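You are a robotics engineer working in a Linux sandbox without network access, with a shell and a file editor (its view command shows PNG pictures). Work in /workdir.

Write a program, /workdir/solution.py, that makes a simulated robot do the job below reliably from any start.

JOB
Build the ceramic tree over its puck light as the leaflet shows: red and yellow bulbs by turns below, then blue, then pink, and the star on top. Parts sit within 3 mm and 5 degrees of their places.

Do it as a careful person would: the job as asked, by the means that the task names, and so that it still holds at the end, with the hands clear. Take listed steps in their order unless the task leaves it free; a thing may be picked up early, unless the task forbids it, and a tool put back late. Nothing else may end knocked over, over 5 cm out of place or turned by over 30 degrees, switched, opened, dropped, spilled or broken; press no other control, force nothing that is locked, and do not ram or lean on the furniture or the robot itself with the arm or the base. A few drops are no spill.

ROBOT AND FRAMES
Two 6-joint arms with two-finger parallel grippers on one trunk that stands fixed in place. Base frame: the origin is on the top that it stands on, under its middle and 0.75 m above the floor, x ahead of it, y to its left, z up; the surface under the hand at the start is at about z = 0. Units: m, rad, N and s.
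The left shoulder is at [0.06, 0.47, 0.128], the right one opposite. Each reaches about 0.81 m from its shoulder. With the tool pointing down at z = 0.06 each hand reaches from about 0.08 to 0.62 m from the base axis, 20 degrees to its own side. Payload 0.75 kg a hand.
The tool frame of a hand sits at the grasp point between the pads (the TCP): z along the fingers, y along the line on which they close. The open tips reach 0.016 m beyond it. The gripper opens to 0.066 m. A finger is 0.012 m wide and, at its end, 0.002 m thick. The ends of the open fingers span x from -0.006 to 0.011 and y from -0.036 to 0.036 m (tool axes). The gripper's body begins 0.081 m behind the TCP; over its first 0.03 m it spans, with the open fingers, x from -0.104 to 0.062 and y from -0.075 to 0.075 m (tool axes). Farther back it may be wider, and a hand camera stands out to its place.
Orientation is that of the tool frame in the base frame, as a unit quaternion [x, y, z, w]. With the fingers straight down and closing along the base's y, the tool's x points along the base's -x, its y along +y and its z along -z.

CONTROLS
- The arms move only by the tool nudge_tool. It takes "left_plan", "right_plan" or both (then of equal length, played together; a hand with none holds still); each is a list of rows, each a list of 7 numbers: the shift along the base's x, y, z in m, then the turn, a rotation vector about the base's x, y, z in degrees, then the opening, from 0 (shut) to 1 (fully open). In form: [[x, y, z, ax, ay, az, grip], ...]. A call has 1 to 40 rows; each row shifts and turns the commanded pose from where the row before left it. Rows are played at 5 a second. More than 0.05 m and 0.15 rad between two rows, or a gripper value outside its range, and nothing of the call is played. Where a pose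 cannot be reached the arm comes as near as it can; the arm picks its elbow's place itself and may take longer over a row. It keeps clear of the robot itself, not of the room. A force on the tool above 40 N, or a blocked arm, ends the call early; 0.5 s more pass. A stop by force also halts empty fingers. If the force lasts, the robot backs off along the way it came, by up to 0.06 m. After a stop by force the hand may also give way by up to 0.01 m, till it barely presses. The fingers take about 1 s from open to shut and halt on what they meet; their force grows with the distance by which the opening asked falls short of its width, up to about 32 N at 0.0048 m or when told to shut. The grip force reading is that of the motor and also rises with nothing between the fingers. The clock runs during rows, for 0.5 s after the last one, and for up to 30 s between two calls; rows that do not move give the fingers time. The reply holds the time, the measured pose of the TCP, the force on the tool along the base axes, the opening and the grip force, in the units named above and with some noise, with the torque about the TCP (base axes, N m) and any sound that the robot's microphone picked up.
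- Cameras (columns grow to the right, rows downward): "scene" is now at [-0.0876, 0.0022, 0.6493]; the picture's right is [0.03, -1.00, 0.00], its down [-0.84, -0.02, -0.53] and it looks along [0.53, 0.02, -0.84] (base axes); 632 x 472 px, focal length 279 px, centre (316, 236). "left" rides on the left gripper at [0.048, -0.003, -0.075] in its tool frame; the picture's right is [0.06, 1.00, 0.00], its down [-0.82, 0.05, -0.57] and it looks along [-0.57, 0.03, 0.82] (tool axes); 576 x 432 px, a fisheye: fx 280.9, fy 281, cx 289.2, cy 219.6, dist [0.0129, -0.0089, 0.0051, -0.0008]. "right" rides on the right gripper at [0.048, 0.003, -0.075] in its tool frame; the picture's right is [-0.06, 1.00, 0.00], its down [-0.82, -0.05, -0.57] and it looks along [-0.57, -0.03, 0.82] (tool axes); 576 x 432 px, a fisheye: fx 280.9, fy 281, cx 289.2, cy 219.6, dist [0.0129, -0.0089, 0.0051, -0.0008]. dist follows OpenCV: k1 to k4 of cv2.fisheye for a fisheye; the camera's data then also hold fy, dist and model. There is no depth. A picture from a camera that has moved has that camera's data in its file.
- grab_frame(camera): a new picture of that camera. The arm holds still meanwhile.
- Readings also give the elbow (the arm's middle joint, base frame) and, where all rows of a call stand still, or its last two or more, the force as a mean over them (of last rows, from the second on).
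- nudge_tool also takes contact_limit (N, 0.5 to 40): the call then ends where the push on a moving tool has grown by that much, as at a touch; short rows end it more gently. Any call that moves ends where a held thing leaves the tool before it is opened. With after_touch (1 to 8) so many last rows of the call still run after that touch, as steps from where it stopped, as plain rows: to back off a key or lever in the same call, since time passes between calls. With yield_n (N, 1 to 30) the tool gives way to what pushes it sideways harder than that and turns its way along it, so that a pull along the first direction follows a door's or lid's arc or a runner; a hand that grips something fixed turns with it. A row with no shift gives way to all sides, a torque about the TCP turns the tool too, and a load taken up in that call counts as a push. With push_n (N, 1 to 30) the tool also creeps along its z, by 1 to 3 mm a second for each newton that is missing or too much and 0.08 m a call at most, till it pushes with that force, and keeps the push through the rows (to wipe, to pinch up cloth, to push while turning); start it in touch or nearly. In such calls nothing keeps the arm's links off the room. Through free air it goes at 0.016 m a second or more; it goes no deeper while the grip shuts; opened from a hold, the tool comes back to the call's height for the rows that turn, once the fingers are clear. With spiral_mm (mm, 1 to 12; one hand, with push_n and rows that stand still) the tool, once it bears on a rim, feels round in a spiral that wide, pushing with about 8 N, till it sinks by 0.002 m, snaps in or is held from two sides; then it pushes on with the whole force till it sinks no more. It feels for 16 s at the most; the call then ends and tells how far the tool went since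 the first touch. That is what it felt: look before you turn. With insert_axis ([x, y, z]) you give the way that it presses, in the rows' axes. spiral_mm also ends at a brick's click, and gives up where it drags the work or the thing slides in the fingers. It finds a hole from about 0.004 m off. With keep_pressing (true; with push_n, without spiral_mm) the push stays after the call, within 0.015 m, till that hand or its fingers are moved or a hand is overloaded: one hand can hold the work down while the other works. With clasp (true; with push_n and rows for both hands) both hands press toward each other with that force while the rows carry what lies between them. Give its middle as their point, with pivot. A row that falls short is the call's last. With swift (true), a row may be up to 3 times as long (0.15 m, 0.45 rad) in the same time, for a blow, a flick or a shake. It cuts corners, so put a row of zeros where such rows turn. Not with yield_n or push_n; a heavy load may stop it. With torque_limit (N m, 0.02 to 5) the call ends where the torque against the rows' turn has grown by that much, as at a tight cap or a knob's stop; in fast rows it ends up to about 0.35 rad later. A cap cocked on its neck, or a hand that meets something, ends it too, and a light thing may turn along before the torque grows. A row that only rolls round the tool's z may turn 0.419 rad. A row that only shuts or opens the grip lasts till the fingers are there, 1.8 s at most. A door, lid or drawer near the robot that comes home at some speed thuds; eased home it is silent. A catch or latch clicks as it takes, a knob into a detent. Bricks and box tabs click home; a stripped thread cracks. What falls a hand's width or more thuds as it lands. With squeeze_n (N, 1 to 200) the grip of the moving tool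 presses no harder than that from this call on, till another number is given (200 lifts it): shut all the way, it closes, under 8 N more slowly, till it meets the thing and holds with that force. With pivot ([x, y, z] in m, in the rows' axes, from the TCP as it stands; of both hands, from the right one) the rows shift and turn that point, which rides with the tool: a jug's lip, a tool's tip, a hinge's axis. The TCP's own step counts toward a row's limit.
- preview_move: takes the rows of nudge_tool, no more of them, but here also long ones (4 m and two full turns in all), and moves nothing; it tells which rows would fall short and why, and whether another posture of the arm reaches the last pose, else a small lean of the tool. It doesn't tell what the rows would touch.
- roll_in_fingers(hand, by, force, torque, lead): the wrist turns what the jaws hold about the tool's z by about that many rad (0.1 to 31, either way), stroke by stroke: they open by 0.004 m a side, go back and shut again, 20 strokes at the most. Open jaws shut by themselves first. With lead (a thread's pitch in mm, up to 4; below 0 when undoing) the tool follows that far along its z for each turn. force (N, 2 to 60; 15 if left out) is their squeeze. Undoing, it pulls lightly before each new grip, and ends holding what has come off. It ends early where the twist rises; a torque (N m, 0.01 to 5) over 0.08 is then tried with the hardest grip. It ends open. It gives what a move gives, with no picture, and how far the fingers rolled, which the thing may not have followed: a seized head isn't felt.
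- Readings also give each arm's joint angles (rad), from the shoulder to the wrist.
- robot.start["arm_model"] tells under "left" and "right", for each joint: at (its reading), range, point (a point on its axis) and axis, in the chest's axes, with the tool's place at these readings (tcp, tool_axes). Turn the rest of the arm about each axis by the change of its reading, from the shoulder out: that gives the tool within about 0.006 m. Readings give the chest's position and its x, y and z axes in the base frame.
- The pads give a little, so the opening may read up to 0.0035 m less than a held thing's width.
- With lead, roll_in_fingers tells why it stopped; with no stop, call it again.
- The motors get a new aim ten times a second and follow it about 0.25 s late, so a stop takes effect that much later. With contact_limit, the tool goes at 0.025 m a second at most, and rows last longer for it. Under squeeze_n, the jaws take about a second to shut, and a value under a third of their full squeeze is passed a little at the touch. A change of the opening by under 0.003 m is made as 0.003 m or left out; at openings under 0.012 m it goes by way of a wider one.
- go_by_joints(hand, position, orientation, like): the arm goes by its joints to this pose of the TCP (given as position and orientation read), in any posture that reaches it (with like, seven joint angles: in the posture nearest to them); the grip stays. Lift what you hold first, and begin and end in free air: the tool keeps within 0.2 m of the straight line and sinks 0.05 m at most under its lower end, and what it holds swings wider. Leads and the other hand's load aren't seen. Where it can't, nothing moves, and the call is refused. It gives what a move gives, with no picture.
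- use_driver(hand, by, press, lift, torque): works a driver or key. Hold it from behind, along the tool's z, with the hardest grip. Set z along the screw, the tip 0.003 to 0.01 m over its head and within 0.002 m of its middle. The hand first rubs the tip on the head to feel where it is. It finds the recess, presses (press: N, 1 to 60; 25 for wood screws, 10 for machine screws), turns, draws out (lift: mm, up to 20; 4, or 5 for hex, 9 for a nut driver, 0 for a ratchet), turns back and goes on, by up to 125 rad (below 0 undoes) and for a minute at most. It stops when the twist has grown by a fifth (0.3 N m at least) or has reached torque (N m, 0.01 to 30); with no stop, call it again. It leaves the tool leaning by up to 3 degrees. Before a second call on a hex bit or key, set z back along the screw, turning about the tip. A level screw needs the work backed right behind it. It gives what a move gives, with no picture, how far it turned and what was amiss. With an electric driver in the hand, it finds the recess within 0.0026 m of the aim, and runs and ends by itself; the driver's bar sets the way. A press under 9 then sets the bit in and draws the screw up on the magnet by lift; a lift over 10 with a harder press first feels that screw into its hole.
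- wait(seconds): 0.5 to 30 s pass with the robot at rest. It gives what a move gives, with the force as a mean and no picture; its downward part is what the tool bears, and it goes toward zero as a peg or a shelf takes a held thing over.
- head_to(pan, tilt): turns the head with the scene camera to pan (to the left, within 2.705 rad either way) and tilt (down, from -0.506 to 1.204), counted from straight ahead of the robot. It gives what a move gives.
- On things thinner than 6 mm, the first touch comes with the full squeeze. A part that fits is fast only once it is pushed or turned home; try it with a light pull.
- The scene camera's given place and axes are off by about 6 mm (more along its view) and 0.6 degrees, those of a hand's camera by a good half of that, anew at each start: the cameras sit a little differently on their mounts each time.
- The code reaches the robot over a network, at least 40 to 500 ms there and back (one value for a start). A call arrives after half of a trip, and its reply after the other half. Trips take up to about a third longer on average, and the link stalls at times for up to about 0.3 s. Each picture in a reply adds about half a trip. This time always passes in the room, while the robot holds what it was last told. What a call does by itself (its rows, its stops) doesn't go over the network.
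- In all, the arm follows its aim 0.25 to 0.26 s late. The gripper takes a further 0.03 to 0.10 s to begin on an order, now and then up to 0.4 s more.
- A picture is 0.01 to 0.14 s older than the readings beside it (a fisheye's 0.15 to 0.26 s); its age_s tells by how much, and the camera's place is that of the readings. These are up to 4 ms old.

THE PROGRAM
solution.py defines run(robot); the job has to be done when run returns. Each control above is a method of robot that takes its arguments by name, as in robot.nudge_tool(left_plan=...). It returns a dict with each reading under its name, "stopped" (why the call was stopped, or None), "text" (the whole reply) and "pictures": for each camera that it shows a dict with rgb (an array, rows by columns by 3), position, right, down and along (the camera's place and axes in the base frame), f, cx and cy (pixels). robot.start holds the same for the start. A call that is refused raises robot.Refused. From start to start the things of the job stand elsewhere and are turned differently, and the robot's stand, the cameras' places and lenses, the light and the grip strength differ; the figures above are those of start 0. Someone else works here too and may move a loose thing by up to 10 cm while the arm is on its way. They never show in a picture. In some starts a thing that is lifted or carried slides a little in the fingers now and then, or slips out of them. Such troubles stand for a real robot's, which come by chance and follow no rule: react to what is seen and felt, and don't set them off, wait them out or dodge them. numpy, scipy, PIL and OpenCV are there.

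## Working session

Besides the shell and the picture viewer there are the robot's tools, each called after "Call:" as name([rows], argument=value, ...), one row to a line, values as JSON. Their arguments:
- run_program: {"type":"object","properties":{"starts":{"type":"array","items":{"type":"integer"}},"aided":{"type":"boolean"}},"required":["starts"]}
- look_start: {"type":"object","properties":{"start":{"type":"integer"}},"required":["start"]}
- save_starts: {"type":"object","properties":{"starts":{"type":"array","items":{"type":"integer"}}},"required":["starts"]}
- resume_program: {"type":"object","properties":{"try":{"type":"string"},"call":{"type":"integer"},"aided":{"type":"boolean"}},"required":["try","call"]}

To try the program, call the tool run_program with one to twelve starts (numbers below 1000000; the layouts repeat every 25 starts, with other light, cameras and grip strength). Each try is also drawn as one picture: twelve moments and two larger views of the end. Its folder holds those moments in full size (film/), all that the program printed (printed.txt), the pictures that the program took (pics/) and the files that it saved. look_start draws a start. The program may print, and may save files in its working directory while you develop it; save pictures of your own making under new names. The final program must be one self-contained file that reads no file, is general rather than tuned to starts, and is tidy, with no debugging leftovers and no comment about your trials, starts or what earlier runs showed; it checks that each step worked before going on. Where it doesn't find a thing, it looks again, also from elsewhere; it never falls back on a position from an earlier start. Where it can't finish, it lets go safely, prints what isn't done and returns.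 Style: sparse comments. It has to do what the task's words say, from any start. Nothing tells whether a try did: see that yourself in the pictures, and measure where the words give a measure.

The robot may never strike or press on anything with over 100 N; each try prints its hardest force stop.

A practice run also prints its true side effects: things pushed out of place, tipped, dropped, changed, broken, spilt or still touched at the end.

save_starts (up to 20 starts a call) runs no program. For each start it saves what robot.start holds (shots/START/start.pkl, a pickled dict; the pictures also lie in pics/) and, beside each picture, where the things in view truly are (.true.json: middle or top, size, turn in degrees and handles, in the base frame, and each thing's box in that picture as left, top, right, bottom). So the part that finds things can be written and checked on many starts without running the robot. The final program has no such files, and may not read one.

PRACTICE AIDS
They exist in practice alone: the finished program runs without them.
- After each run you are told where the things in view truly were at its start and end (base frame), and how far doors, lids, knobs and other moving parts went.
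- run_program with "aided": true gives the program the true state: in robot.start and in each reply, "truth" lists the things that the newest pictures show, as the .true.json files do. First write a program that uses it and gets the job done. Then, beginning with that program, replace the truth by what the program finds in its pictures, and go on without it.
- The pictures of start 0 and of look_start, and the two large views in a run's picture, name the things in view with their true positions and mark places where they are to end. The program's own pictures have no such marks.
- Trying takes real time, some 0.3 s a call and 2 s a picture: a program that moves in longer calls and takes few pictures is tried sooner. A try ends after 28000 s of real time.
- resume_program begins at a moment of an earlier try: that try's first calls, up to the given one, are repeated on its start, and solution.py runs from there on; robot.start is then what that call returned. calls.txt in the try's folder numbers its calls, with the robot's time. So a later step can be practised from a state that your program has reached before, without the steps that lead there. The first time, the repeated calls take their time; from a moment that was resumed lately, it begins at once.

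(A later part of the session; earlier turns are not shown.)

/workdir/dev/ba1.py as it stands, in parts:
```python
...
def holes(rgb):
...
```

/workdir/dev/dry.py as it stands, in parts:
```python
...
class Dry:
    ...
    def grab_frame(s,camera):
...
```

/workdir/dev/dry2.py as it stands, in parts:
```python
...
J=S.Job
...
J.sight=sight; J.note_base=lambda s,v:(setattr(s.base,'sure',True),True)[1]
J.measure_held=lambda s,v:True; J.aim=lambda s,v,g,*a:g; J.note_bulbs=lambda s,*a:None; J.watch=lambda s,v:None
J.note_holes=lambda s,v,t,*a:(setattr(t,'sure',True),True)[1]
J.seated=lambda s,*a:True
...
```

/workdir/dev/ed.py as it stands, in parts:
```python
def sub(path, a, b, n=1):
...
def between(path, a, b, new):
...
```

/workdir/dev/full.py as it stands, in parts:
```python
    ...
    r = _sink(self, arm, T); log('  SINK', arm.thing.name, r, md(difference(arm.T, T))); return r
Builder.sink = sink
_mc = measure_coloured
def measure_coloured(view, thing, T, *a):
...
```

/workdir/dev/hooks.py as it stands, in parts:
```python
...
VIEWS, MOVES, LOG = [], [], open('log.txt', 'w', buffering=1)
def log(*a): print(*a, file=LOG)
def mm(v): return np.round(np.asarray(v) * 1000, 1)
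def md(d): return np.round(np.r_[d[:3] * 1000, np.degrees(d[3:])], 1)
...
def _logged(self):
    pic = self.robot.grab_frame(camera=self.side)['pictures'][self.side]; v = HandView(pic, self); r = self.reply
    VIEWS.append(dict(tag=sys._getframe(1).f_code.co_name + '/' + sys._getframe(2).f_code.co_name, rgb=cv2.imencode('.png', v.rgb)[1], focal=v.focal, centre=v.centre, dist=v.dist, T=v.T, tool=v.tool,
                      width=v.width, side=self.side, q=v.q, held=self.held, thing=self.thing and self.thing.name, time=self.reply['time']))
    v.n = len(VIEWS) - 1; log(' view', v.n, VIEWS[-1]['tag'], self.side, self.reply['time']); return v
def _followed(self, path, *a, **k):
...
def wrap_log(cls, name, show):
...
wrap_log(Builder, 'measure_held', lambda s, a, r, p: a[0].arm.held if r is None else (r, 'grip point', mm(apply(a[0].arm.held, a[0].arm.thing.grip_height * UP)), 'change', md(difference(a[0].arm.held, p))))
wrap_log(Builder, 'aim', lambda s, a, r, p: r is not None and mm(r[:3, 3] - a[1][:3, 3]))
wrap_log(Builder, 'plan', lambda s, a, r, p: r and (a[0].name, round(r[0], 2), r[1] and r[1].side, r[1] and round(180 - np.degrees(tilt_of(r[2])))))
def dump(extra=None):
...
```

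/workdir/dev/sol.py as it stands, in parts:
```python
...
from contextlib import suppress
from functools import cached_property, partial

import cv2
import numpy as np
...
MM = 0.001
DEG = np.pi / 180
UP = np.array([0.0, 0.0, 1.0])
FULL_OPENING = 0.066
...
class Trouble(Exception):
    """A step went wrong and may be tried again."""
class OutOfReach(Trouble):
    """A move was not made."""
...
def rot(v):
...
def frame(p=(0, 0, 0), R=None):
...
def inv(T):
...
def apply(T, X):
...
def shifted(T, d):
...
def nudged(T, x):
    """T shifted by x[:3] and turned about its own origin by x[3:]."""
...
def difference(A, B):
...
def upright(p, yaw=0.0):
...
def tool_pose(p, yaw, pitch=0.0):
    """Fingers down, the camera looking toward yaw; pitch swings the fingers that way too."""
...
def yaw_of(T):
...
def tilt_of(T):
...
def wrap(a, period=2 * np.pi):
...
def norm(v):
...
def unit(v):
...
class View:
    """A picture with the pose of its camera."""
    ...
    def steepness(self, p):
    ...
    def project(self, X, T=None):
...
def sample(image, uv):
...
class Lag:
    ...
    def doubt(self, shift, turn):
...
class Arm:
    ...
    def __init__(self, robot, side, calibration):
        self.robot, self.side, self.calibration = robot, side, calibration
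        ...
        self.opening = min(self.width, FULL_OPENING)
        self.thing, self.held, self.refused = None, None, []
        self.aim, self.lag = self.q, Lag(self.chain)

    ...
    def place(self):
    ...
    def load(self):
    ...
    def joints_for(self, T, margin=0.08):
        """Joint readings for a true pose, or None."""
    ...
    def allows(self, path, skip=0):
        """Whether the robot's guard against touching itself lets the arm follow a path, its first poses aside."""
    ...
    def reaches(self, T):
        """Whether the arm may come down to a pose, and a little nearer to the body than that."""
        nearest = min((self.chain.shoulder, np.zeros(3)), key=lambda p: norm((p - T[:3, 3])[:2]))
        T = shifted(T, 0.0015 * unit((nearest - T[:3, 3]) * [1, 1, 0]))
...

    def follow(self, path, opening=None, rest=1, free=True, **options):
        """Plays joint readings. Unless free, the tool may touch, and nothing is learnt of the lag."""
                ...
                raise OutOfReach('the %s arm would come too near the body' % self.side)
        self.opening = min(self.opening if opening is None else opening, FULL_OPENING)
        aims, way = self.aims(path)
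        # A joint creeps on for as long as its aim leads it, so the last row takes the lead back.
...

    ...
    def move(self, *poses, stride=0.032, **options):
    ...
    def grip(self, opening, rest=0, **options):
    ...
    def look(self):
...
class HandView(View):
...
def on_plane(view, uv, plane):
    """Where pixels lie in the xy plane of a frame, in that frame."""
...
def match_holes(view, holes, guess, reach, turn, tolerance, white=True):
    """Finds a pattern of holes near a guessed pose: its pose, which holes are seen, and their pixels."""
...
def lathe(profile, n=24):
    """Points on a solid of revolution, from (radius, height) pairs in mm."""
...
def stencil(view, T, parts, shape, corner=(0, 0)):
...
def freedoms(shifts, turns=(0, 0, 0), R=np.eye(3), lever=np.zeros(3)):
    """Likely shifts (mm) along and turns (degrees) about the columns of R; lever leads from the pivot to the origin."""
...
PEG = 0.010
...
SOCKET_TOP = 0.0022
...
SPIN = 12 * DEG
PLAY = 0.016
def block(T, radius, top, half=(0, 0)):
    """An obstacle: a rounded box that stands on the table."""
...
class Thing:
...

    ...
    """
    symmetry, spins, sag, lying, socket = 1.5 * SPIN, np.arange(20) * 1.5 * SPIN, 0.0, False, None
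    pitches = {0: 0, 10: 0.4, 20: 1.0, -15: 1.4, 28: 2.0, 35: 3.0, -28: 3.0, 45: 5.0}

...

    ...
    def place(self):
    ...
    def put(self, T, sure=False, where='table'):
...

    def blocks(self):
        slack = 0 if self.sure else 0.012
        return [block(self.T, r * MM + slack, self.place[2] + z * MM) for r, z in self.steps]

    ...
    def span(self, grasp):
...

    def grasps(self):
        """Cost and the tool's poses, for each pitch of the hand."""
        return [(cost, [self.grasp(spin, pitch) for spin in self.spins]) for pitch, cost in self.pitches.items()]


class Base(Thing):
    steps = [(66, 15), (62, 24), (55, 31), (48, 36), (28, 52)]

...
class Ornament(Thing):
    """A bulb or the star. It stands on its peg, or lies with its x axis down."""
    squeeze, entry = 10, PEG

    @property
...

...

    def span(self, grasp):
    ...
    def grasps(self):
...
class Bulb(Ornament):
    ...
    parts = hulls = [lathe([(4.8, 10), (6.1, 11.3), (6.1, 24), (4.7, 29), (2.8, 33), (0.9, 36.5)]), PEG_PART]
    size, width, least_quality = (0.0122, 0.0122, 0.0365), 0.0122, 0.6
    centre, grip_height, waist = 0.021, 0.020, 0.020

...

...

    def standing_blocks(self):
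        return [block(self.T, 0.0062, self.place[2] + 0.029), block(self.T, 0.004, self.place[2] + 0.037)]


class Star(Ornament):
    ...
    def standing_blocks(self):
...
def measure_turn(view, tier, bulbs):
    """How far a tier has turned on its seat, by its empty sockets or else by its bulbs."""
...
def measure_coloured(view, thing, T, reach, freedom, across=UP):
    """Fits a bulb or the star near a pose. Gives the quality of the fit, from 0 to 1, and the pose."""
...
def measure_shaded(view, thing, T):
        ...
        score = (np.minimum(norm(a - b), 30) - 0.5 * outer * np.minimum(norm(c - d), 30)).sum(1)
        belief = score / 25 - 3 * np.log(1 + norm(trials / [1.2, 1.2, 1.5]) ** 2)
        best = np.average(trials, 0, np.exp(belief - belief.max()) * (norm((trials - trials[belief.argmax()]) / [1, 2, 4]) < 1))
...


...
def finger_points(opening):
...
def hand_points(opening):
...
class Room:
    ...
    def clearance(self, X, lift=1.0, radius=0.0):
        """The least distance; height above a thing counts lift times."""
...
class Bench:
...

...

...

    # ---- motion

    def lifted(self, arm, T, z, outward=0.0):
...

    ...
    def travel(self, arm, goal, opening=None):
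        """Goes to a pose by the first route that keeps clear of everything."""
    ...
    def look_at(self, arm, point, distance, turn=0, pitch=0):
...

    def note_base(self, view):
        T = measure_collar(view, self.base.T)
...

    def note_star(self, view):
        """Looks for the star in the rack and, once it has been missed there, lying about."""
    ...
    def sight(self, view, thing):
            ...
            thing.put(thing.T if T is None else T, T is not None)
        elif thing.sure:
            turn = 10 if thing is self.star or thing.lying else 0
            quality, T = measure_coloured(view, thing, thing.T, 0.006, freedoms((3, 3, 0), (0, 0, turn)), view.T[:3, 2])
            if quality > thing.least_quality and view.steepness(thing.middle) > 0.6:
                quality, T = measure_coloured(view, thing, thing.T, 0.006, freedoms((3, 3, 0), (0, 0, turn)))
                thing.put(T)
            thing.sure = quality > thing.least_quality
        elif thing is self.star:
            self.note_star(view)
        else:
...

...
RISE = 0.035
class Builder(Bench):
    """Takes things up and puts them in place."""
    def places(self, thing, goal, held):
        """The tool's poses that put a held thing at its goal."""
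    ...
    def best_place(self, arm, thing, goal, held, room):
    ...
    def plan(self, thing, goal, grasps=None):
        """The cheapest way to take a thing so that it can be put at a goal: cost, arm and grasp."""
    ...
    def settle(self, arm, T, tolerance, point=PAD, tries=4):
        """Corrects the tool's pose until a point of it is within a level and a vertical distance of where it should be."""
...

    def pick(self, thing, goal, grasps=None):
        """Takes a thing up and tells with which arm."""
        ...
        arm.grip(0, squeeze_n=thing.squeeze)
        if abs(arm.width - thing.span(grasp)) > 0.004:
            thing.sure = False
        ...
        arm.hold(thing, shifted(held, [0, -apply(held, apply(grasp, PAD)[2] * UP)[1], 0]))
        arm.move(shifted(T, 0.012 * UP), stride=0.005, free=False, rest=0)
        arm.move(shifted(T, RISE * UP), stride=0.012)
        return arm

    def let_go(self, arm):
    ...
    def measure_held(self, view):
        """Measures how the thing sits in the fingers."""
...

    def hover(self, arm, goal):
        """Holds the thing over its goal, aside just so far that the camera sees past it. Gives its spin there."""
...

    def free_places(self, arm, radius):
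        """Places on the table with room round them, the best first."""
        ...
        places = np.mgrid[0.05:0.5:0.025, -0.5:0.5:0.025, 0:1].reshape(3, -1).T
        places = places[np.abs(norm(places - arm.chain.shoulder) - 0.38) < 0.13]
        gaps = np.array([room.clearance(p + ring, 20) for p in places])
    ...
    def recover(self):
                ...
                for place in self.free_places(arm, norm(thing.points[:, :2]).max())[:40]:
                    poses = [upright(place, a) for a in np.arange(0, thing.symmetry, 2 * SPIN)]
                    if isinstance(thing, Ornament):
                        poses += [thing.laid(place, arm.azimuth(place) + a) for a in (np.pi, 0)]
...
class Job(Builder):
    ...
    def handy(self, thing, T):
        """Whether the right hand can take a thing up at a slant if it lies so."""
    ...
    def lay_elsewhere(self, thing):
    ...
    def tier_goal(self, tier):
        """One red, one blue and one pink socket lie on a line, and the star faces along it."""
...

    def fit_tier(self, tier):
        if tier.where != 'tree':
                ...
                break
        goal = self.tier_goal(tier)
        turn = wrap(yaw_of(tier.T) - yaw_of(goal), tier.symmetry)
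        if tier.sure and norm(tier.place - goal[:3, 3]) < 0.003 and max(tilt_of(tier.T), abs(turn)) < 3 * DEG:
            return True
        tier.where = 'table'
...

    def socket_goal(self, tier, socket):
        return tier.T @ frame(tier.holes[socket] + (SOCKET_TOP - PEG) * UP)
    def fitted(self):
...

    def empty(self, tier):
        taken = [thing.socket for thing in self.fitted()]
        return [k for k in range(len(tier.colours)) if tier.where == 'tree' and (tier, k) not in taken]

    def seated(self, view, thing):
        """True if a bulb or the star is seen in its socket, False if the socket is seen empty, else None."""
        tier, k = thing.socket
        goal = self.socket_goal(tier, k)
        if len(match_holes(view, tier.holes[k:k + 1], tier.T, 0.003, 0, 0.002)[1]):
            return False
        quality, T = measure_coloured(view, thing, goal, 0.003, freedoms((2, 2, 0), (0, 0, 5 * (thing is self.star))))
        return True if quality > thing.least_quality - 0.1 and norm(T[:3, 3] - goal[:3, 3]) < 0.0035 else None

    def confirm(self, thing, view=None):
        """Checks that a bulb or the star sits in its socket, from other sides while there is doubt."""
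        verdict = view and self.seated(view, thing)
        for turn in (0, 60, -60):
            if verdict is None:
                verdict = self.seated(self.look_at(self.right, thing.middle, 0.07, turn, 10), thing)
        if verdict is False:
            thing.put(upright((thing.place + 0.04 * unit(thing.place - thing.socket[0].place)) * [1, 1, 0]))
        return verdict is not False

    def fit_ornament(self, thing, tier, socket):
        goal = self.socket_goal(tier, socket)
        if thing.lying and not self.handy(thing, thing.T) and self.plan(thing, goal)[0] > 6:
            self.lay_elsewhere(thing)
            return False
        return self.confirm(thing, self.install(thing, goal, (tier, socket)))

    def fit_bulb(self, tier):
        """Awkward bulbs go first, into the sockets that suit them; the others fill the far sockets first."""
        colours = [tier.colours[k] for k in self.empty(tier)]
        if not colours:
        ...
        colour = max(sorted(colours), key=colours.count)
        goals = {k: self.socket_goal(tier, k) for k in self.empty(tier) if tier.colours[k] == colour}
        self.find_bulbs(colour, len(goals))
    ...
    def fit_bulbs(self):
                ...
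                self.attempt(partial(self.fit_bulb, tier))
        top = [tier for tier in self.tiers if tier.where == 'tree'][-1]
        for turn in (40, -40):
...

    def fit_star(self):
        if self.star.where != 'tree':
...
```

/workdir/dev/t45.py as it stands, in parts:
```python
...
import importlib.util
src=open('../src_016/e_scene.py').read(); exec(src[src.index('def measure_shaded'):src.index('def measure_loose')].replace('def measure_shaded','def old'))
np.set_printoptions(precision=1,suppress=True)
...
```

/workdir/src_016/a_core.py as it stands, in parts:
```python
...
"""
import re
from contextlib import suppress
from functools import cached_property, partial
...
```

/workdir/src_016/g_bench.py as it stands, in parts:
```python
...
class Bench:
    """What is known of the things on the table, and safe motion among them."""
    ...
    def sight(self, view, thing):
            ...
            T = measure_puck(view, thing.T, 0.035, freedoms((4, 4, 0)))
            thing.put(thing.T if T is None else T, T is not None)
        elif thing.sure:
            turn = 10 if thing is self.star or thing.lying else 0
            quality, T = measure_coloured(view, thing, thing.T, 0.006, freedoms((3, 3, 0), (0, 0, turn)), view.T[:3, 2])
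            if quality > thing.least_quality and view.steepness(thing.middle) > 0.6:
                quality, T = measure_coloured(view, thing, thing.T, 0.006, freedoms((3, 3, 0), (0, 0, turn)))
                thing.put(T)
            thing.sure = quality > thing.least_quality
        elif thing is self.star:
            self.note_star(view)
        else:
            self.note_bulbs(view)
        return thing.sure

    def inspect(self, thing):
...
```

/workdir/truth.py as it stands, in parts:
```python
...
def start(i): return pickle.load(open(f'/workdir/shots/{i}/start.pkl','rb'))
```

```bash
cd /workdir/dev; python3 - <<'EOF'
from ed import *
sub('e_scene.py',"belief = score / 25","belief = score / 20")
# parts
sub('d_parts.py',"""    def blocks(self):
        if not self.sure:
            return super().blocks() + [block(self.T, norm""","""    def seat(self, k):
        \"\"\"The pose of a bulb or the star in the socket k.\"\"\"
        return self.T @ frame(self.holes[k] + (SOCKET_TOP - PEG) * UP)

    def blocks(self):
        if not self.sure:
            return super().blocks() + [block(self.T, norm""")
between('d_parts.py',"    def grasps(self):\n        spare =","    def standing_blocks(self):\n        return [block(self.T, 0.0062",'''    def grasps(self):
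        """Besides the usual ones, grasps with the corners of the fingertips, for a bulb close to the robot."""
        spare = [(cost, [self.grasp(spin, pitch, edge * MM) for spin in np.arange(45) * 8 * DEG])
                 for cost, pitch, edge in ((5, -20, 3), (6, -32, 3), (8, -32, 7)) if not self.lying]
        return super().grasps() + spare

''')
sub('d_parts.py',"size, width, least_quality = (0.0122, 0.0122, 0.0365), 0.0122, 0.6","size, width, least_quality = (0.0122, 0.0122, 0.0365), 0.0122, 0.55")
sub('d_parts.py',"    symmetry, spins, sag, lying, socket = 1.5 * SPIN, np.arange(20) * 1.5 * SPIN, 0.0, False, None\n","    symmetry, spins, sag, lying, socket, leans = 1.5 * SPIN, np.arange(20) * 1.5 * SPIN, 0.0, False, None, (0,)\n")
sub('d_parts.py',"    squeeze, entry = 10, PEG\n","    squeeze, entry, leans = 10, PEG, (0, 4, -4, 8, -8)\n")
# cache of guard verdicts
sub('c_arm.py',"        self.thing, self.held, self.refused = None, None, []\n","        self.thing, self.held, self.refused, self.verdicts = None, None, [], {}\n")
between('c_arm.py',"        nearest = min((self.chain.shoulder, np.zeros(3))","    def follow(","""        key = T.tobytes()
        if key not in self.verdicts:
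            nearest = min((self.chain.shoulder, np.zeros(3)), key=lambda p: norm((p - T[:3, 3])[:2]))
            T = shifted(T, 0.0015 * unit((nearest - T[:3, 3]) * [1, 1, 0]))
            path = [self.joints_for(shifted(T, z * UP), 0.02) for z in (0.16, 0.08, 0.04, 0.02, 0)]
            path = [q for q in path if q is not None]
            approach = [self.q + (path[0] - self.q) * s for s in (0.25, 0.5, 0.75) if path]
            self.verdicts[key] = len(path) > 1 and self.allows(approach + path, len(path) + 1)
        return self.verdicts[key]

""")
sub('c_arm.py',"        self.opening = min(self.opening if opening is None else opening, FULL_OPENING)\n","        self.opening, self.verdicts = min(self.opening if opening is None else opening, FULL_OPENING), {}\n")
# bench
sub('g_bench.py',"""    # ---- motion
""","""    def fitted(self, tier):
        return [thing for thing in self.things if thing.where == 'tree' and thing.socket and thing.socket[0] is tier]

    # ---- motion
""")
sub('g_bench.py',"""    def note_base(self, view):""","""    def note_turn(self, view, tier):
        \"\"\"Follows a tier that has turned on its seat.\"\"\"
        turn = measure_turn(view, tier, [thing for thing in self.fitted(tier) if thing is not self.star])
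        if abs(turn) * norm(tier.sockets[0, :2]) > 0.002:
            self.turn(tier, turn)

    def turn(self, tier, angle):
        tier.put(tier.T @ upright((0, 0, 0), angle), True, 'tree')
        for thing in self.fitted(tier):
            thing.put(tier.seat(thing.socket[1]), True, 'tree')

    def note_base(self, view):""")
between('g_bench.py',"        elif thing.sure:\n            turn = 10","        elif thing is self.star:\n            self.note_star(view)","""        elif thing.sure:
            freedom = freedoms((3, 3, 0), (0, 0, 10 if thing is self.star or thing.lying else 0))
            quality, T = measure_coloured(view, thing, thing.T, 0.006, freedom, view.T[:3, 2])
            if quality > thing.least_quality and view.steepness(thing.middle) > 0.6:
                quality, T = measure_coloured(view, thing, thing.T, 0.006, freedom)
                thing.put(T)
            thing.sure = quality > thing.least_quality
""")
# builder
between('h_job.py',"    def hover(self, arm, goal):","    def free_places(",'''    def vantage(self, arm, T, ring):
        """The nearest pose to T from which the camera sees a ring of points past the fingers and their load."""
        view, room = View(self.robot.start['pictures'][arm.side]), self.room()
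        solids = [apply(arm.held, part) for part in arm.thing.parts] + finger_points(arm.width)
        away, points = -unit(T[:3, 0] * [1, 1, 0]), np.vstack([hand_points(arm.width), arm.load])
        for aside, rise in sorted(np.mgrid[0:49:3, 0:31:10].reshape(2, -1).T * MM, key=sum):
            pose = shifted(T, aside * away + rise * UP)
            view.T = pose @ arm.mount
            if sample(stencil(view, pose, solids, view.rgb.shape[:2]), view.project(ring)).any():
                continue
            if room.clearance(apply(pose, points)) > 0.004 and arm.joints_for(pose, 0.04) is not None:
                return pose
        return T

    def hover(self, arm, goal, margin):
        """Holds the thing over its goal, with a socket in view by a margin. Gives its pose relative to the goal."""
        thing, room = arm.thing, self.room()
        for lean in thing.leans:
            cost, T = self.best_place(arm, thing, goal, nudged(arm.held, np.array([0, 0, 0, 0, lean * DEG, 0])), room)
            if cost < np.inf:
                break
        else:
            raise Trouble('the %s cannot be put in place as it is held' % thing.name)
        above = shifted(T, (thing.entry + 0.018) * UP)
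        self.travel(arm, self.vantage(arm, above, goal[:3, 3] + lathe([(margin, 8)], 12)) if thing.socket else above)
        return inv(goal) @ T @ arm.held

    def find_seat(self, view, tier, k):
        """The place for a peg in a socket that is seen empty, or None."""
        self.note_turn(view, tier)
        _, which, uv = match_holes(view, tier.holes[k:k + 1], tier.T, 0.003, 0, 0.003)
        plane = tier.T @ frame(tier.holes[k])
        return shifted(tier.seat(k), plane[:3, :3] @ on_plane(view, uv[0], plane)) if len(which) else None

    def aim(self, arm, goal):
        """The tool's pose that puts the held thing in its place, as seen from just above."""
        socket = arm.thing.socket
        for margin in (7, 8, 10, 12, 14):
            goal = socket[0].seat(socket[1]) if socket else goal
            held, spin = arm.held, self.hover(arm, goal, margin)
            view = arm.look()
            self.measure_held(view)
            seen = self.find_seat(view, *socket) if socket else goal
            slide = norm(difference(arm.held, held) * [1, 1, 1, 0.05, 0.05, 0.05])
            if seen is not None and max(slide, norm(difference(seen, goal)[:3])) < 0.0035:
                return seen @ spin @ inv(arm.held)
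        raise Trouble('the place of the %s is not seen' % arm.thing.name)

    def sink(self, arm, T):
        """Lowers the hand against the joints' friction, but not against an obstacle. Tells whether it got down."""
        lower, bearing = T, arm.force[2]
        for _ in range(3):
            arm.move(lower, stride=0.003, free=False)
            high = arm.place[2] - T[2, 3]
            if high < 0.0035 or arm.force[2] - min(bearing, 0) > 7:
                break
            lower = shifted(lower, -min(high, 0.005) * UP)
        return high < 0.35 * arm.thing.entry

    def insert(self, arm, T):
        """Feeds a peg into its socket in steps too short to tip the tier. Tells whether it is far enough in to drop home."""
        tip, extra = arm.held[:3, 3], 0.0
        for height in (0.008, 0.0045, 0.0015):
            for _ in range(4):
                arm.move(shifted(T, (height - extra) * UP), stride=0.003, free=False)
                *aside, high = apply(arm.T, tip) - apply(T, tip)
                if high < 0.0033:
                    return True
                if high < height + 0.0018 and (norm(aside) < 0.0015 or high < 0.006):
                    break
                if arm.force[2] > 3.5:
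                    return False
                extra += np.clip(high - height, 0, 0.003) * (arm.force[2] < 1.5)
            else:
                return False
        return False

    def lower(self, arm, goal, error):
        """Lowers the held thing into its place, aimed off by a possible error. Tells whether it went in."""
        T = self.aim(arm, goal)
        T = shifted(T, tool_pose((0, 0, 0), yaw_of(T @ np.diag([-1, 1, -1, 1])))[:3, :2] @ error)
        above = shifted(T, (arm.thing.entry + 0.003) * UP)
        arm.move(shifted(above, max(arm.place[2] - above[2, 3] - 0.008, 0.007) * UP), shifted(above, 0.002 * UP), stride=0.008)
        self.settle(arm, above, (0.8, 3.5), arm.held[:3, 3])
        if self.insert(arm, T) if arm.thing.socket else self.sink(arm, T):
            return True
        arm.move(shifted(above, 0.005 * UP), stride=0.008, free=False)
        return False

    def install(self, thing, goal, socket=None):
        """Carries a thing to its place and lets go. Gives a picture of it there."""
        arm = self.pick(thing, goal)
        thing.socket = socket
        if isinstance(thing, Tier):
            self.measure_held(arm.look())
        for error in np.array([[0, 0], [0, 0], [0, 0], [1.8, 0], [-1.8, 0], [0, 1.8], [0, -1.8], [3.4, 0], [-3.4, 0]]) * MM:
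            if self.lower(arm, goal, error):
                thing.put(socket[0].seat(socket[1]) if socket else goal, bool(socket), 'tree')
                self.let_go(arm)
                return arm.look()
        raise Trouble('the %s does not go into its place' % thing.name)

    def twist(self, tier, angle):
        """Turns a tier on its seat."""
        goal = tier.T @ upright((0, 0, 0), angle)
        _, arm, grasp = self.plan(tier, goal)
        if arm is None:
            raise OutOfReach('the %s cannot be turned' % tier.name)
        self.travel(arm, shifted(tier.T @ grasp, RISE * UP), tier.width + PLAY)
        self.close_on(arm, tier, grasp)
        arm.move(goal @ grasp, free=False)
        self.turn(tier, angle)
        self.let_go(arm)

''')
between('h_job.py',"    def pick(self, thing, goal, grasps=None):","        if abs(arm.width - thing.span(grasp)) > 0.004:",'''    def close_on(self, arm, thing, grasp):
        T = thing.T @ grasp
        self.settle(arm, shifted(T, 0.026 * UP), (2, 5))
        arm.move(shifted(T, 0.004 * UP), stride=0.008)
        self.settle(arm, T, (1, 2), tries=3)
        arm.grip(0, squeeze_n=thing.squeeze)

    def pick(self, thing, goal, grasps=None):
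        """Takes a thing up and tells with which arm."""
        arm, grasp = self.approach(thing, goal, grasps)
        self.close_on(arm, thing, grasp)
''')
sub('h_job.py',"""        arm.move(shifted(T, 0.012 * UP), stride=0.005, free=False, rest=0)
        arm.move(shifted(T, RISE * UP), stride=0.012)
""","""        arm.move(shifted(thing.T @ grasp, 0.012 * UP), stride=0.005, free=False, rest=0)
        arm.move(shifted(thing.T @ grasp, RISE * UP), stride=0.012)
""")
sub('h_job.py',"places = places[np.abs(norm(places - arm.chain.shoulder) - 0.38) < 0.13]","places = places[(np.abs(norm(places - arm.chain.shoulder) - 0.38) < 0.13) & (norm(places) > 0.19)]")
sub('h_job.py',"""                    poses = [upright(place, a) for a in np.arange(0, thing.symmetry, 2 * SPIN)]
""","""                    # The star is let go aslant, so that it comes to lie on its face.
                    slant = frame(R=rot([0, 25 * DEG * (thing is self.star), 0]))
                    poses = [upright(place, a) @ slant for a in np.arange(0, thing.symmetry, 2 * SPIN)]
""")
# tree
between('i_tree.py',"    def socket_goal(self, tier, socket):","    def fit_bulb(self, tier):",'''    def empty(self, tier):
        taken = [thing.socket[1] for thing in self.fitted(tier)]
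        return [k for k in range(len(tier.colours)) if tier.where == 'tree' and k not in taken]

    def seated(self, view, thing):
        """True if a bulb or the star is seen in its socket, False if the socket is seen empty, else None."""
        tier, k = thing.socket
        if len(match_holes(view, tier.holes[k:k + 1], tier.T, 0.003, 0, 0.002)[1]):
            return False
        quality, T = measure_coloured(view, thing, thing.T, 0.003, freedoms((2, 2, 0), (0, 0, 5 * (thing is self.star))))
        return True if quality > thing.least_quality - 0.05 and norm(T[:3, 3] - thing.place) < 0.003 else None

    def confirm(self, thing, view=None):
        """Checks that a bulb or the star sits in its socket, from other sides while there is doubt."""
        tier = thing.socket[0]
        looks = (self.look_at(self.right, thing.middle, 0.07, turn, 10) for turn in (0, 60, -60, 110, -110))
        for view in chain([view] if view else [], looks):
            self.note_turn(view, tier)
            verdict = self.seated(view, thing)
            if verdict is not None:
                break
        if not verdict:
            thing.put(upright((thing.place + 0.04 * unit(thing.place - tier.place)) * [1, 1, 0]))
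        return bool(verdict)

    def fit_ornament(self, thing, tier, socket):
        goal = tier.seat(socket)
        if thing.lying and not self.handy(thing, thing.T) and self.plan(thing, goal)[0] > 6:
            self.lay_elsewhere(thing)
            return False
        return self.confirm(thing, self.install(thing, goal, (tier, socket)))

''')
sub('i_tree.py',"goals = {k: self.socket_goal(tier, k) for k in","goals = {k: tier.seat(k) for k in")
between('i_tree.py',"        top = [tier for tier in self.tiers if tier.where == 'tree'][-1]","    def fit_star(self):","""        built = [tier for tier in self.tiers if tier.where == 'tree']
        for turn in (40, -40):
            view = self.look_at(self.right, built[-1].middle, 0.13, turn, 20)
            for tier in built:
                self.note_turn(view, tier)
                if not all([self.seated(view, thing) is not False or self.confirm(thing) for thing in self.fitted(tier)]):
                    return False
        askew = self.askew(built[-1])
        if len(built) > 1 and self.star.where != 'tree' and abs(askew) > 3.5 * DEG:
            self.twist(built[-1], -askew)
            return False
        return True

""")
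sub('i_tree.py',"""    def fit_tier(self, tier):""","""    def askew(self, tier):
        return wrap(yaw_of(tier.T) - yaw_of(self.tier_goal(tier)), tier.symmetry)

    def fit_tier(self, tier):""")
sub('i_tree.py',"""        goal = self.tier_goal(tier)
        turn = wrap(yaw_of(tier.T) - yaw_of(goal), tier.symmetry)
        if tier.sure and norm(tier.place - goal[:3, 3]) < 0.003 and max(tilt_of(tier.T), abs(turn)) < 3 * DEG:
""","""        miss = norm(tier.place - self.tier_goal(tier)[:3, 3])
        if tier.sure and miss < 0.003 and max(tilt_of(tier.T), abs(self.askew(tier))) < 3 * DEG:
""")
sub('a_core.py',"from functools import cached_property, partial\n","from functools import cached_property, partial\nfrom itertools import chain\n")
EOF
cd ..; ./build.sh; grep -n "chain\b" dev/sol.py | grep -v "\.chain" 
```

```text
9:from itertools import chain
441:    def __init__(self, chain):
2148:        for view in chain([view] if view else [], looks):
```

```bash
cd /workdir/dev; python3 - <<'EOF'
from ed import *
sub('a_core.py',"from itertools import chain\n","")
sub('a_core.py',"import re\n","import itertools\nimport re\n")
sub('i_tree.py',"in chain([view]","in itertools.chain([view]")
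between('g_bench.py',"            thing.put(thing.T if T is None else T, T is not None)\n","        return thing.sure\n","""            thing.put(thing.T if T is None else T, T is not None)
            return thing.sure
        if thing.sure:
            freedom = freedoms((3, 3, 0), (0, 0, 10 if thing is self.star or thing.lying else 0))
            quality, T = measure_coloured(view, thing, thing.T, 0.006, freedom, view.T[:3, 2])
            if quality > thing.least_quality and view.steepness(thing.middle) > 0.6:
                quality, T = measure_coloured(view, thing, thing.T, 0.006, freedom)
                thing.put(T)
            thing.sure = quality > thing.least_quality
        if not thing.sure:
            (self.note_star if thing is self.star else self.note_bulbs)(view)
""")
sub('/workdir/dev/hooks.py',"pic = self.robot.grab_frame(camera=self.side)['pictures'][self.side]; v = HandView(pic, self); r = self.reply","got = self.robot.grab_frame(camera=self.side); pic = got['pictures'][self.side]; v = HandView(pic, self); r = self.reply")
sub('/workdir/dev/hooks.py',"time=self.reply['time']))\n    v.n","time=self.reply['time'], truth=got.get('truth')))\n    v.n")
sub('/workdir/dev/hooks.py',"wrap_log(Builder, 'aim', lambda s, a, r, p: r is not None and mm(r[:3, 3] - a[1][:3, 3]))\n","""_find_seat, _turn = Builder.find_seat, Bench.turn
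def find_seat(self, view, tier, k):
    r = _find_seat(self, view, tier, k); VIEWS[-1].update(seen=r, held2=view.arm.held, seat=tier.seat(k)); log('  find_seat', r is not None and mm(r[:3, 3] - tier.seat(k)[:3, 3])); return r
def turn(self, tier, angle):
    log('  TURNED', tier.name, round(np.degrees(angle), 1)); print('turned', tier.name, round(np.degrees(angle), 1), self.right.reply['time']); _turn(self, tier, angle)
Builder.find_seat, Bench.turn = find_seat, turn
""")
sub('/workdir/dev/full.py',"Builder.sink = sink\n","""_insert = Builder.insert
def insert(self, arm, T):
    r = _insert(self, arm, T); log('  SINK', arm.thing.name, r, md(difference(arm.T, T)))
    if not r: print('miss', arm.thing.name, arm.reply['time'])
    return r
Builder.sink, Builder.insert = sink, insert
""")
sub('/workdir/dev/dry2.py',"J.aim=lambda s,v,g,*a:g;","J.find_seat=lambda s,v,t,k:t.seat(k); J.note_turn=lambda s,*a:None; S.measure_rack=lambda v,T:T;")
sub('/workdir/dev/dry2.py',"lambda s,v,t,*a:(setattr(t,'sure',True),True)[1]","lambda s,v,t,*a,**k:(setattr(t,'sure',True),True)[1]")
EOF
cd ..; ./mk.sh dev/full.py; cd dev; (python3 dry2.py 22 4 & python3 dry2.py 21 13; wait) 2>&1 | tail -30
```

```text
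== start 22
The tree is built.
costly blu:1.72/15
sim 681 s, cpu 24 s, views 95
== start 4
The tree is built.
costly yel:2.06/20
sim 696 s, cpu 26 s, views 95
== start 21
redo fit_bulb 248.3
The tree is built.
costly yel:6.69/90
sim 775 s, cpu 31 s, views 101
== start 13
The tree is built.
costly pin:3.3/10 pin:7.17/10
sim 684 s, cpu 25 s, views 95
```

```bash
cd /workdir; ls; wc -l src/*.py solution.py; free -m
```

```text
build.sh
dev
mk.sh
mont.py
pics
runs
shots
solution.py
src
src_016
start0
truth.py
v
zoom.py
   294 src/a_core.py
   135 src/b_calib.py
   229 src/c_arm.py
   169 src/d_holes.py
   213 src/d_parts.py
   242 src/e_scene.py
    71 src/f_room.py
   345 src/g_bench.py
   278 src/h_job.py
   270 src/i_tree.py
  2324 solution.py
  4570 total
               total        used        free      shared  buff/cache   available
Mem:            3984         328        3662          13         220        3656
Swap:              0           0           0
```

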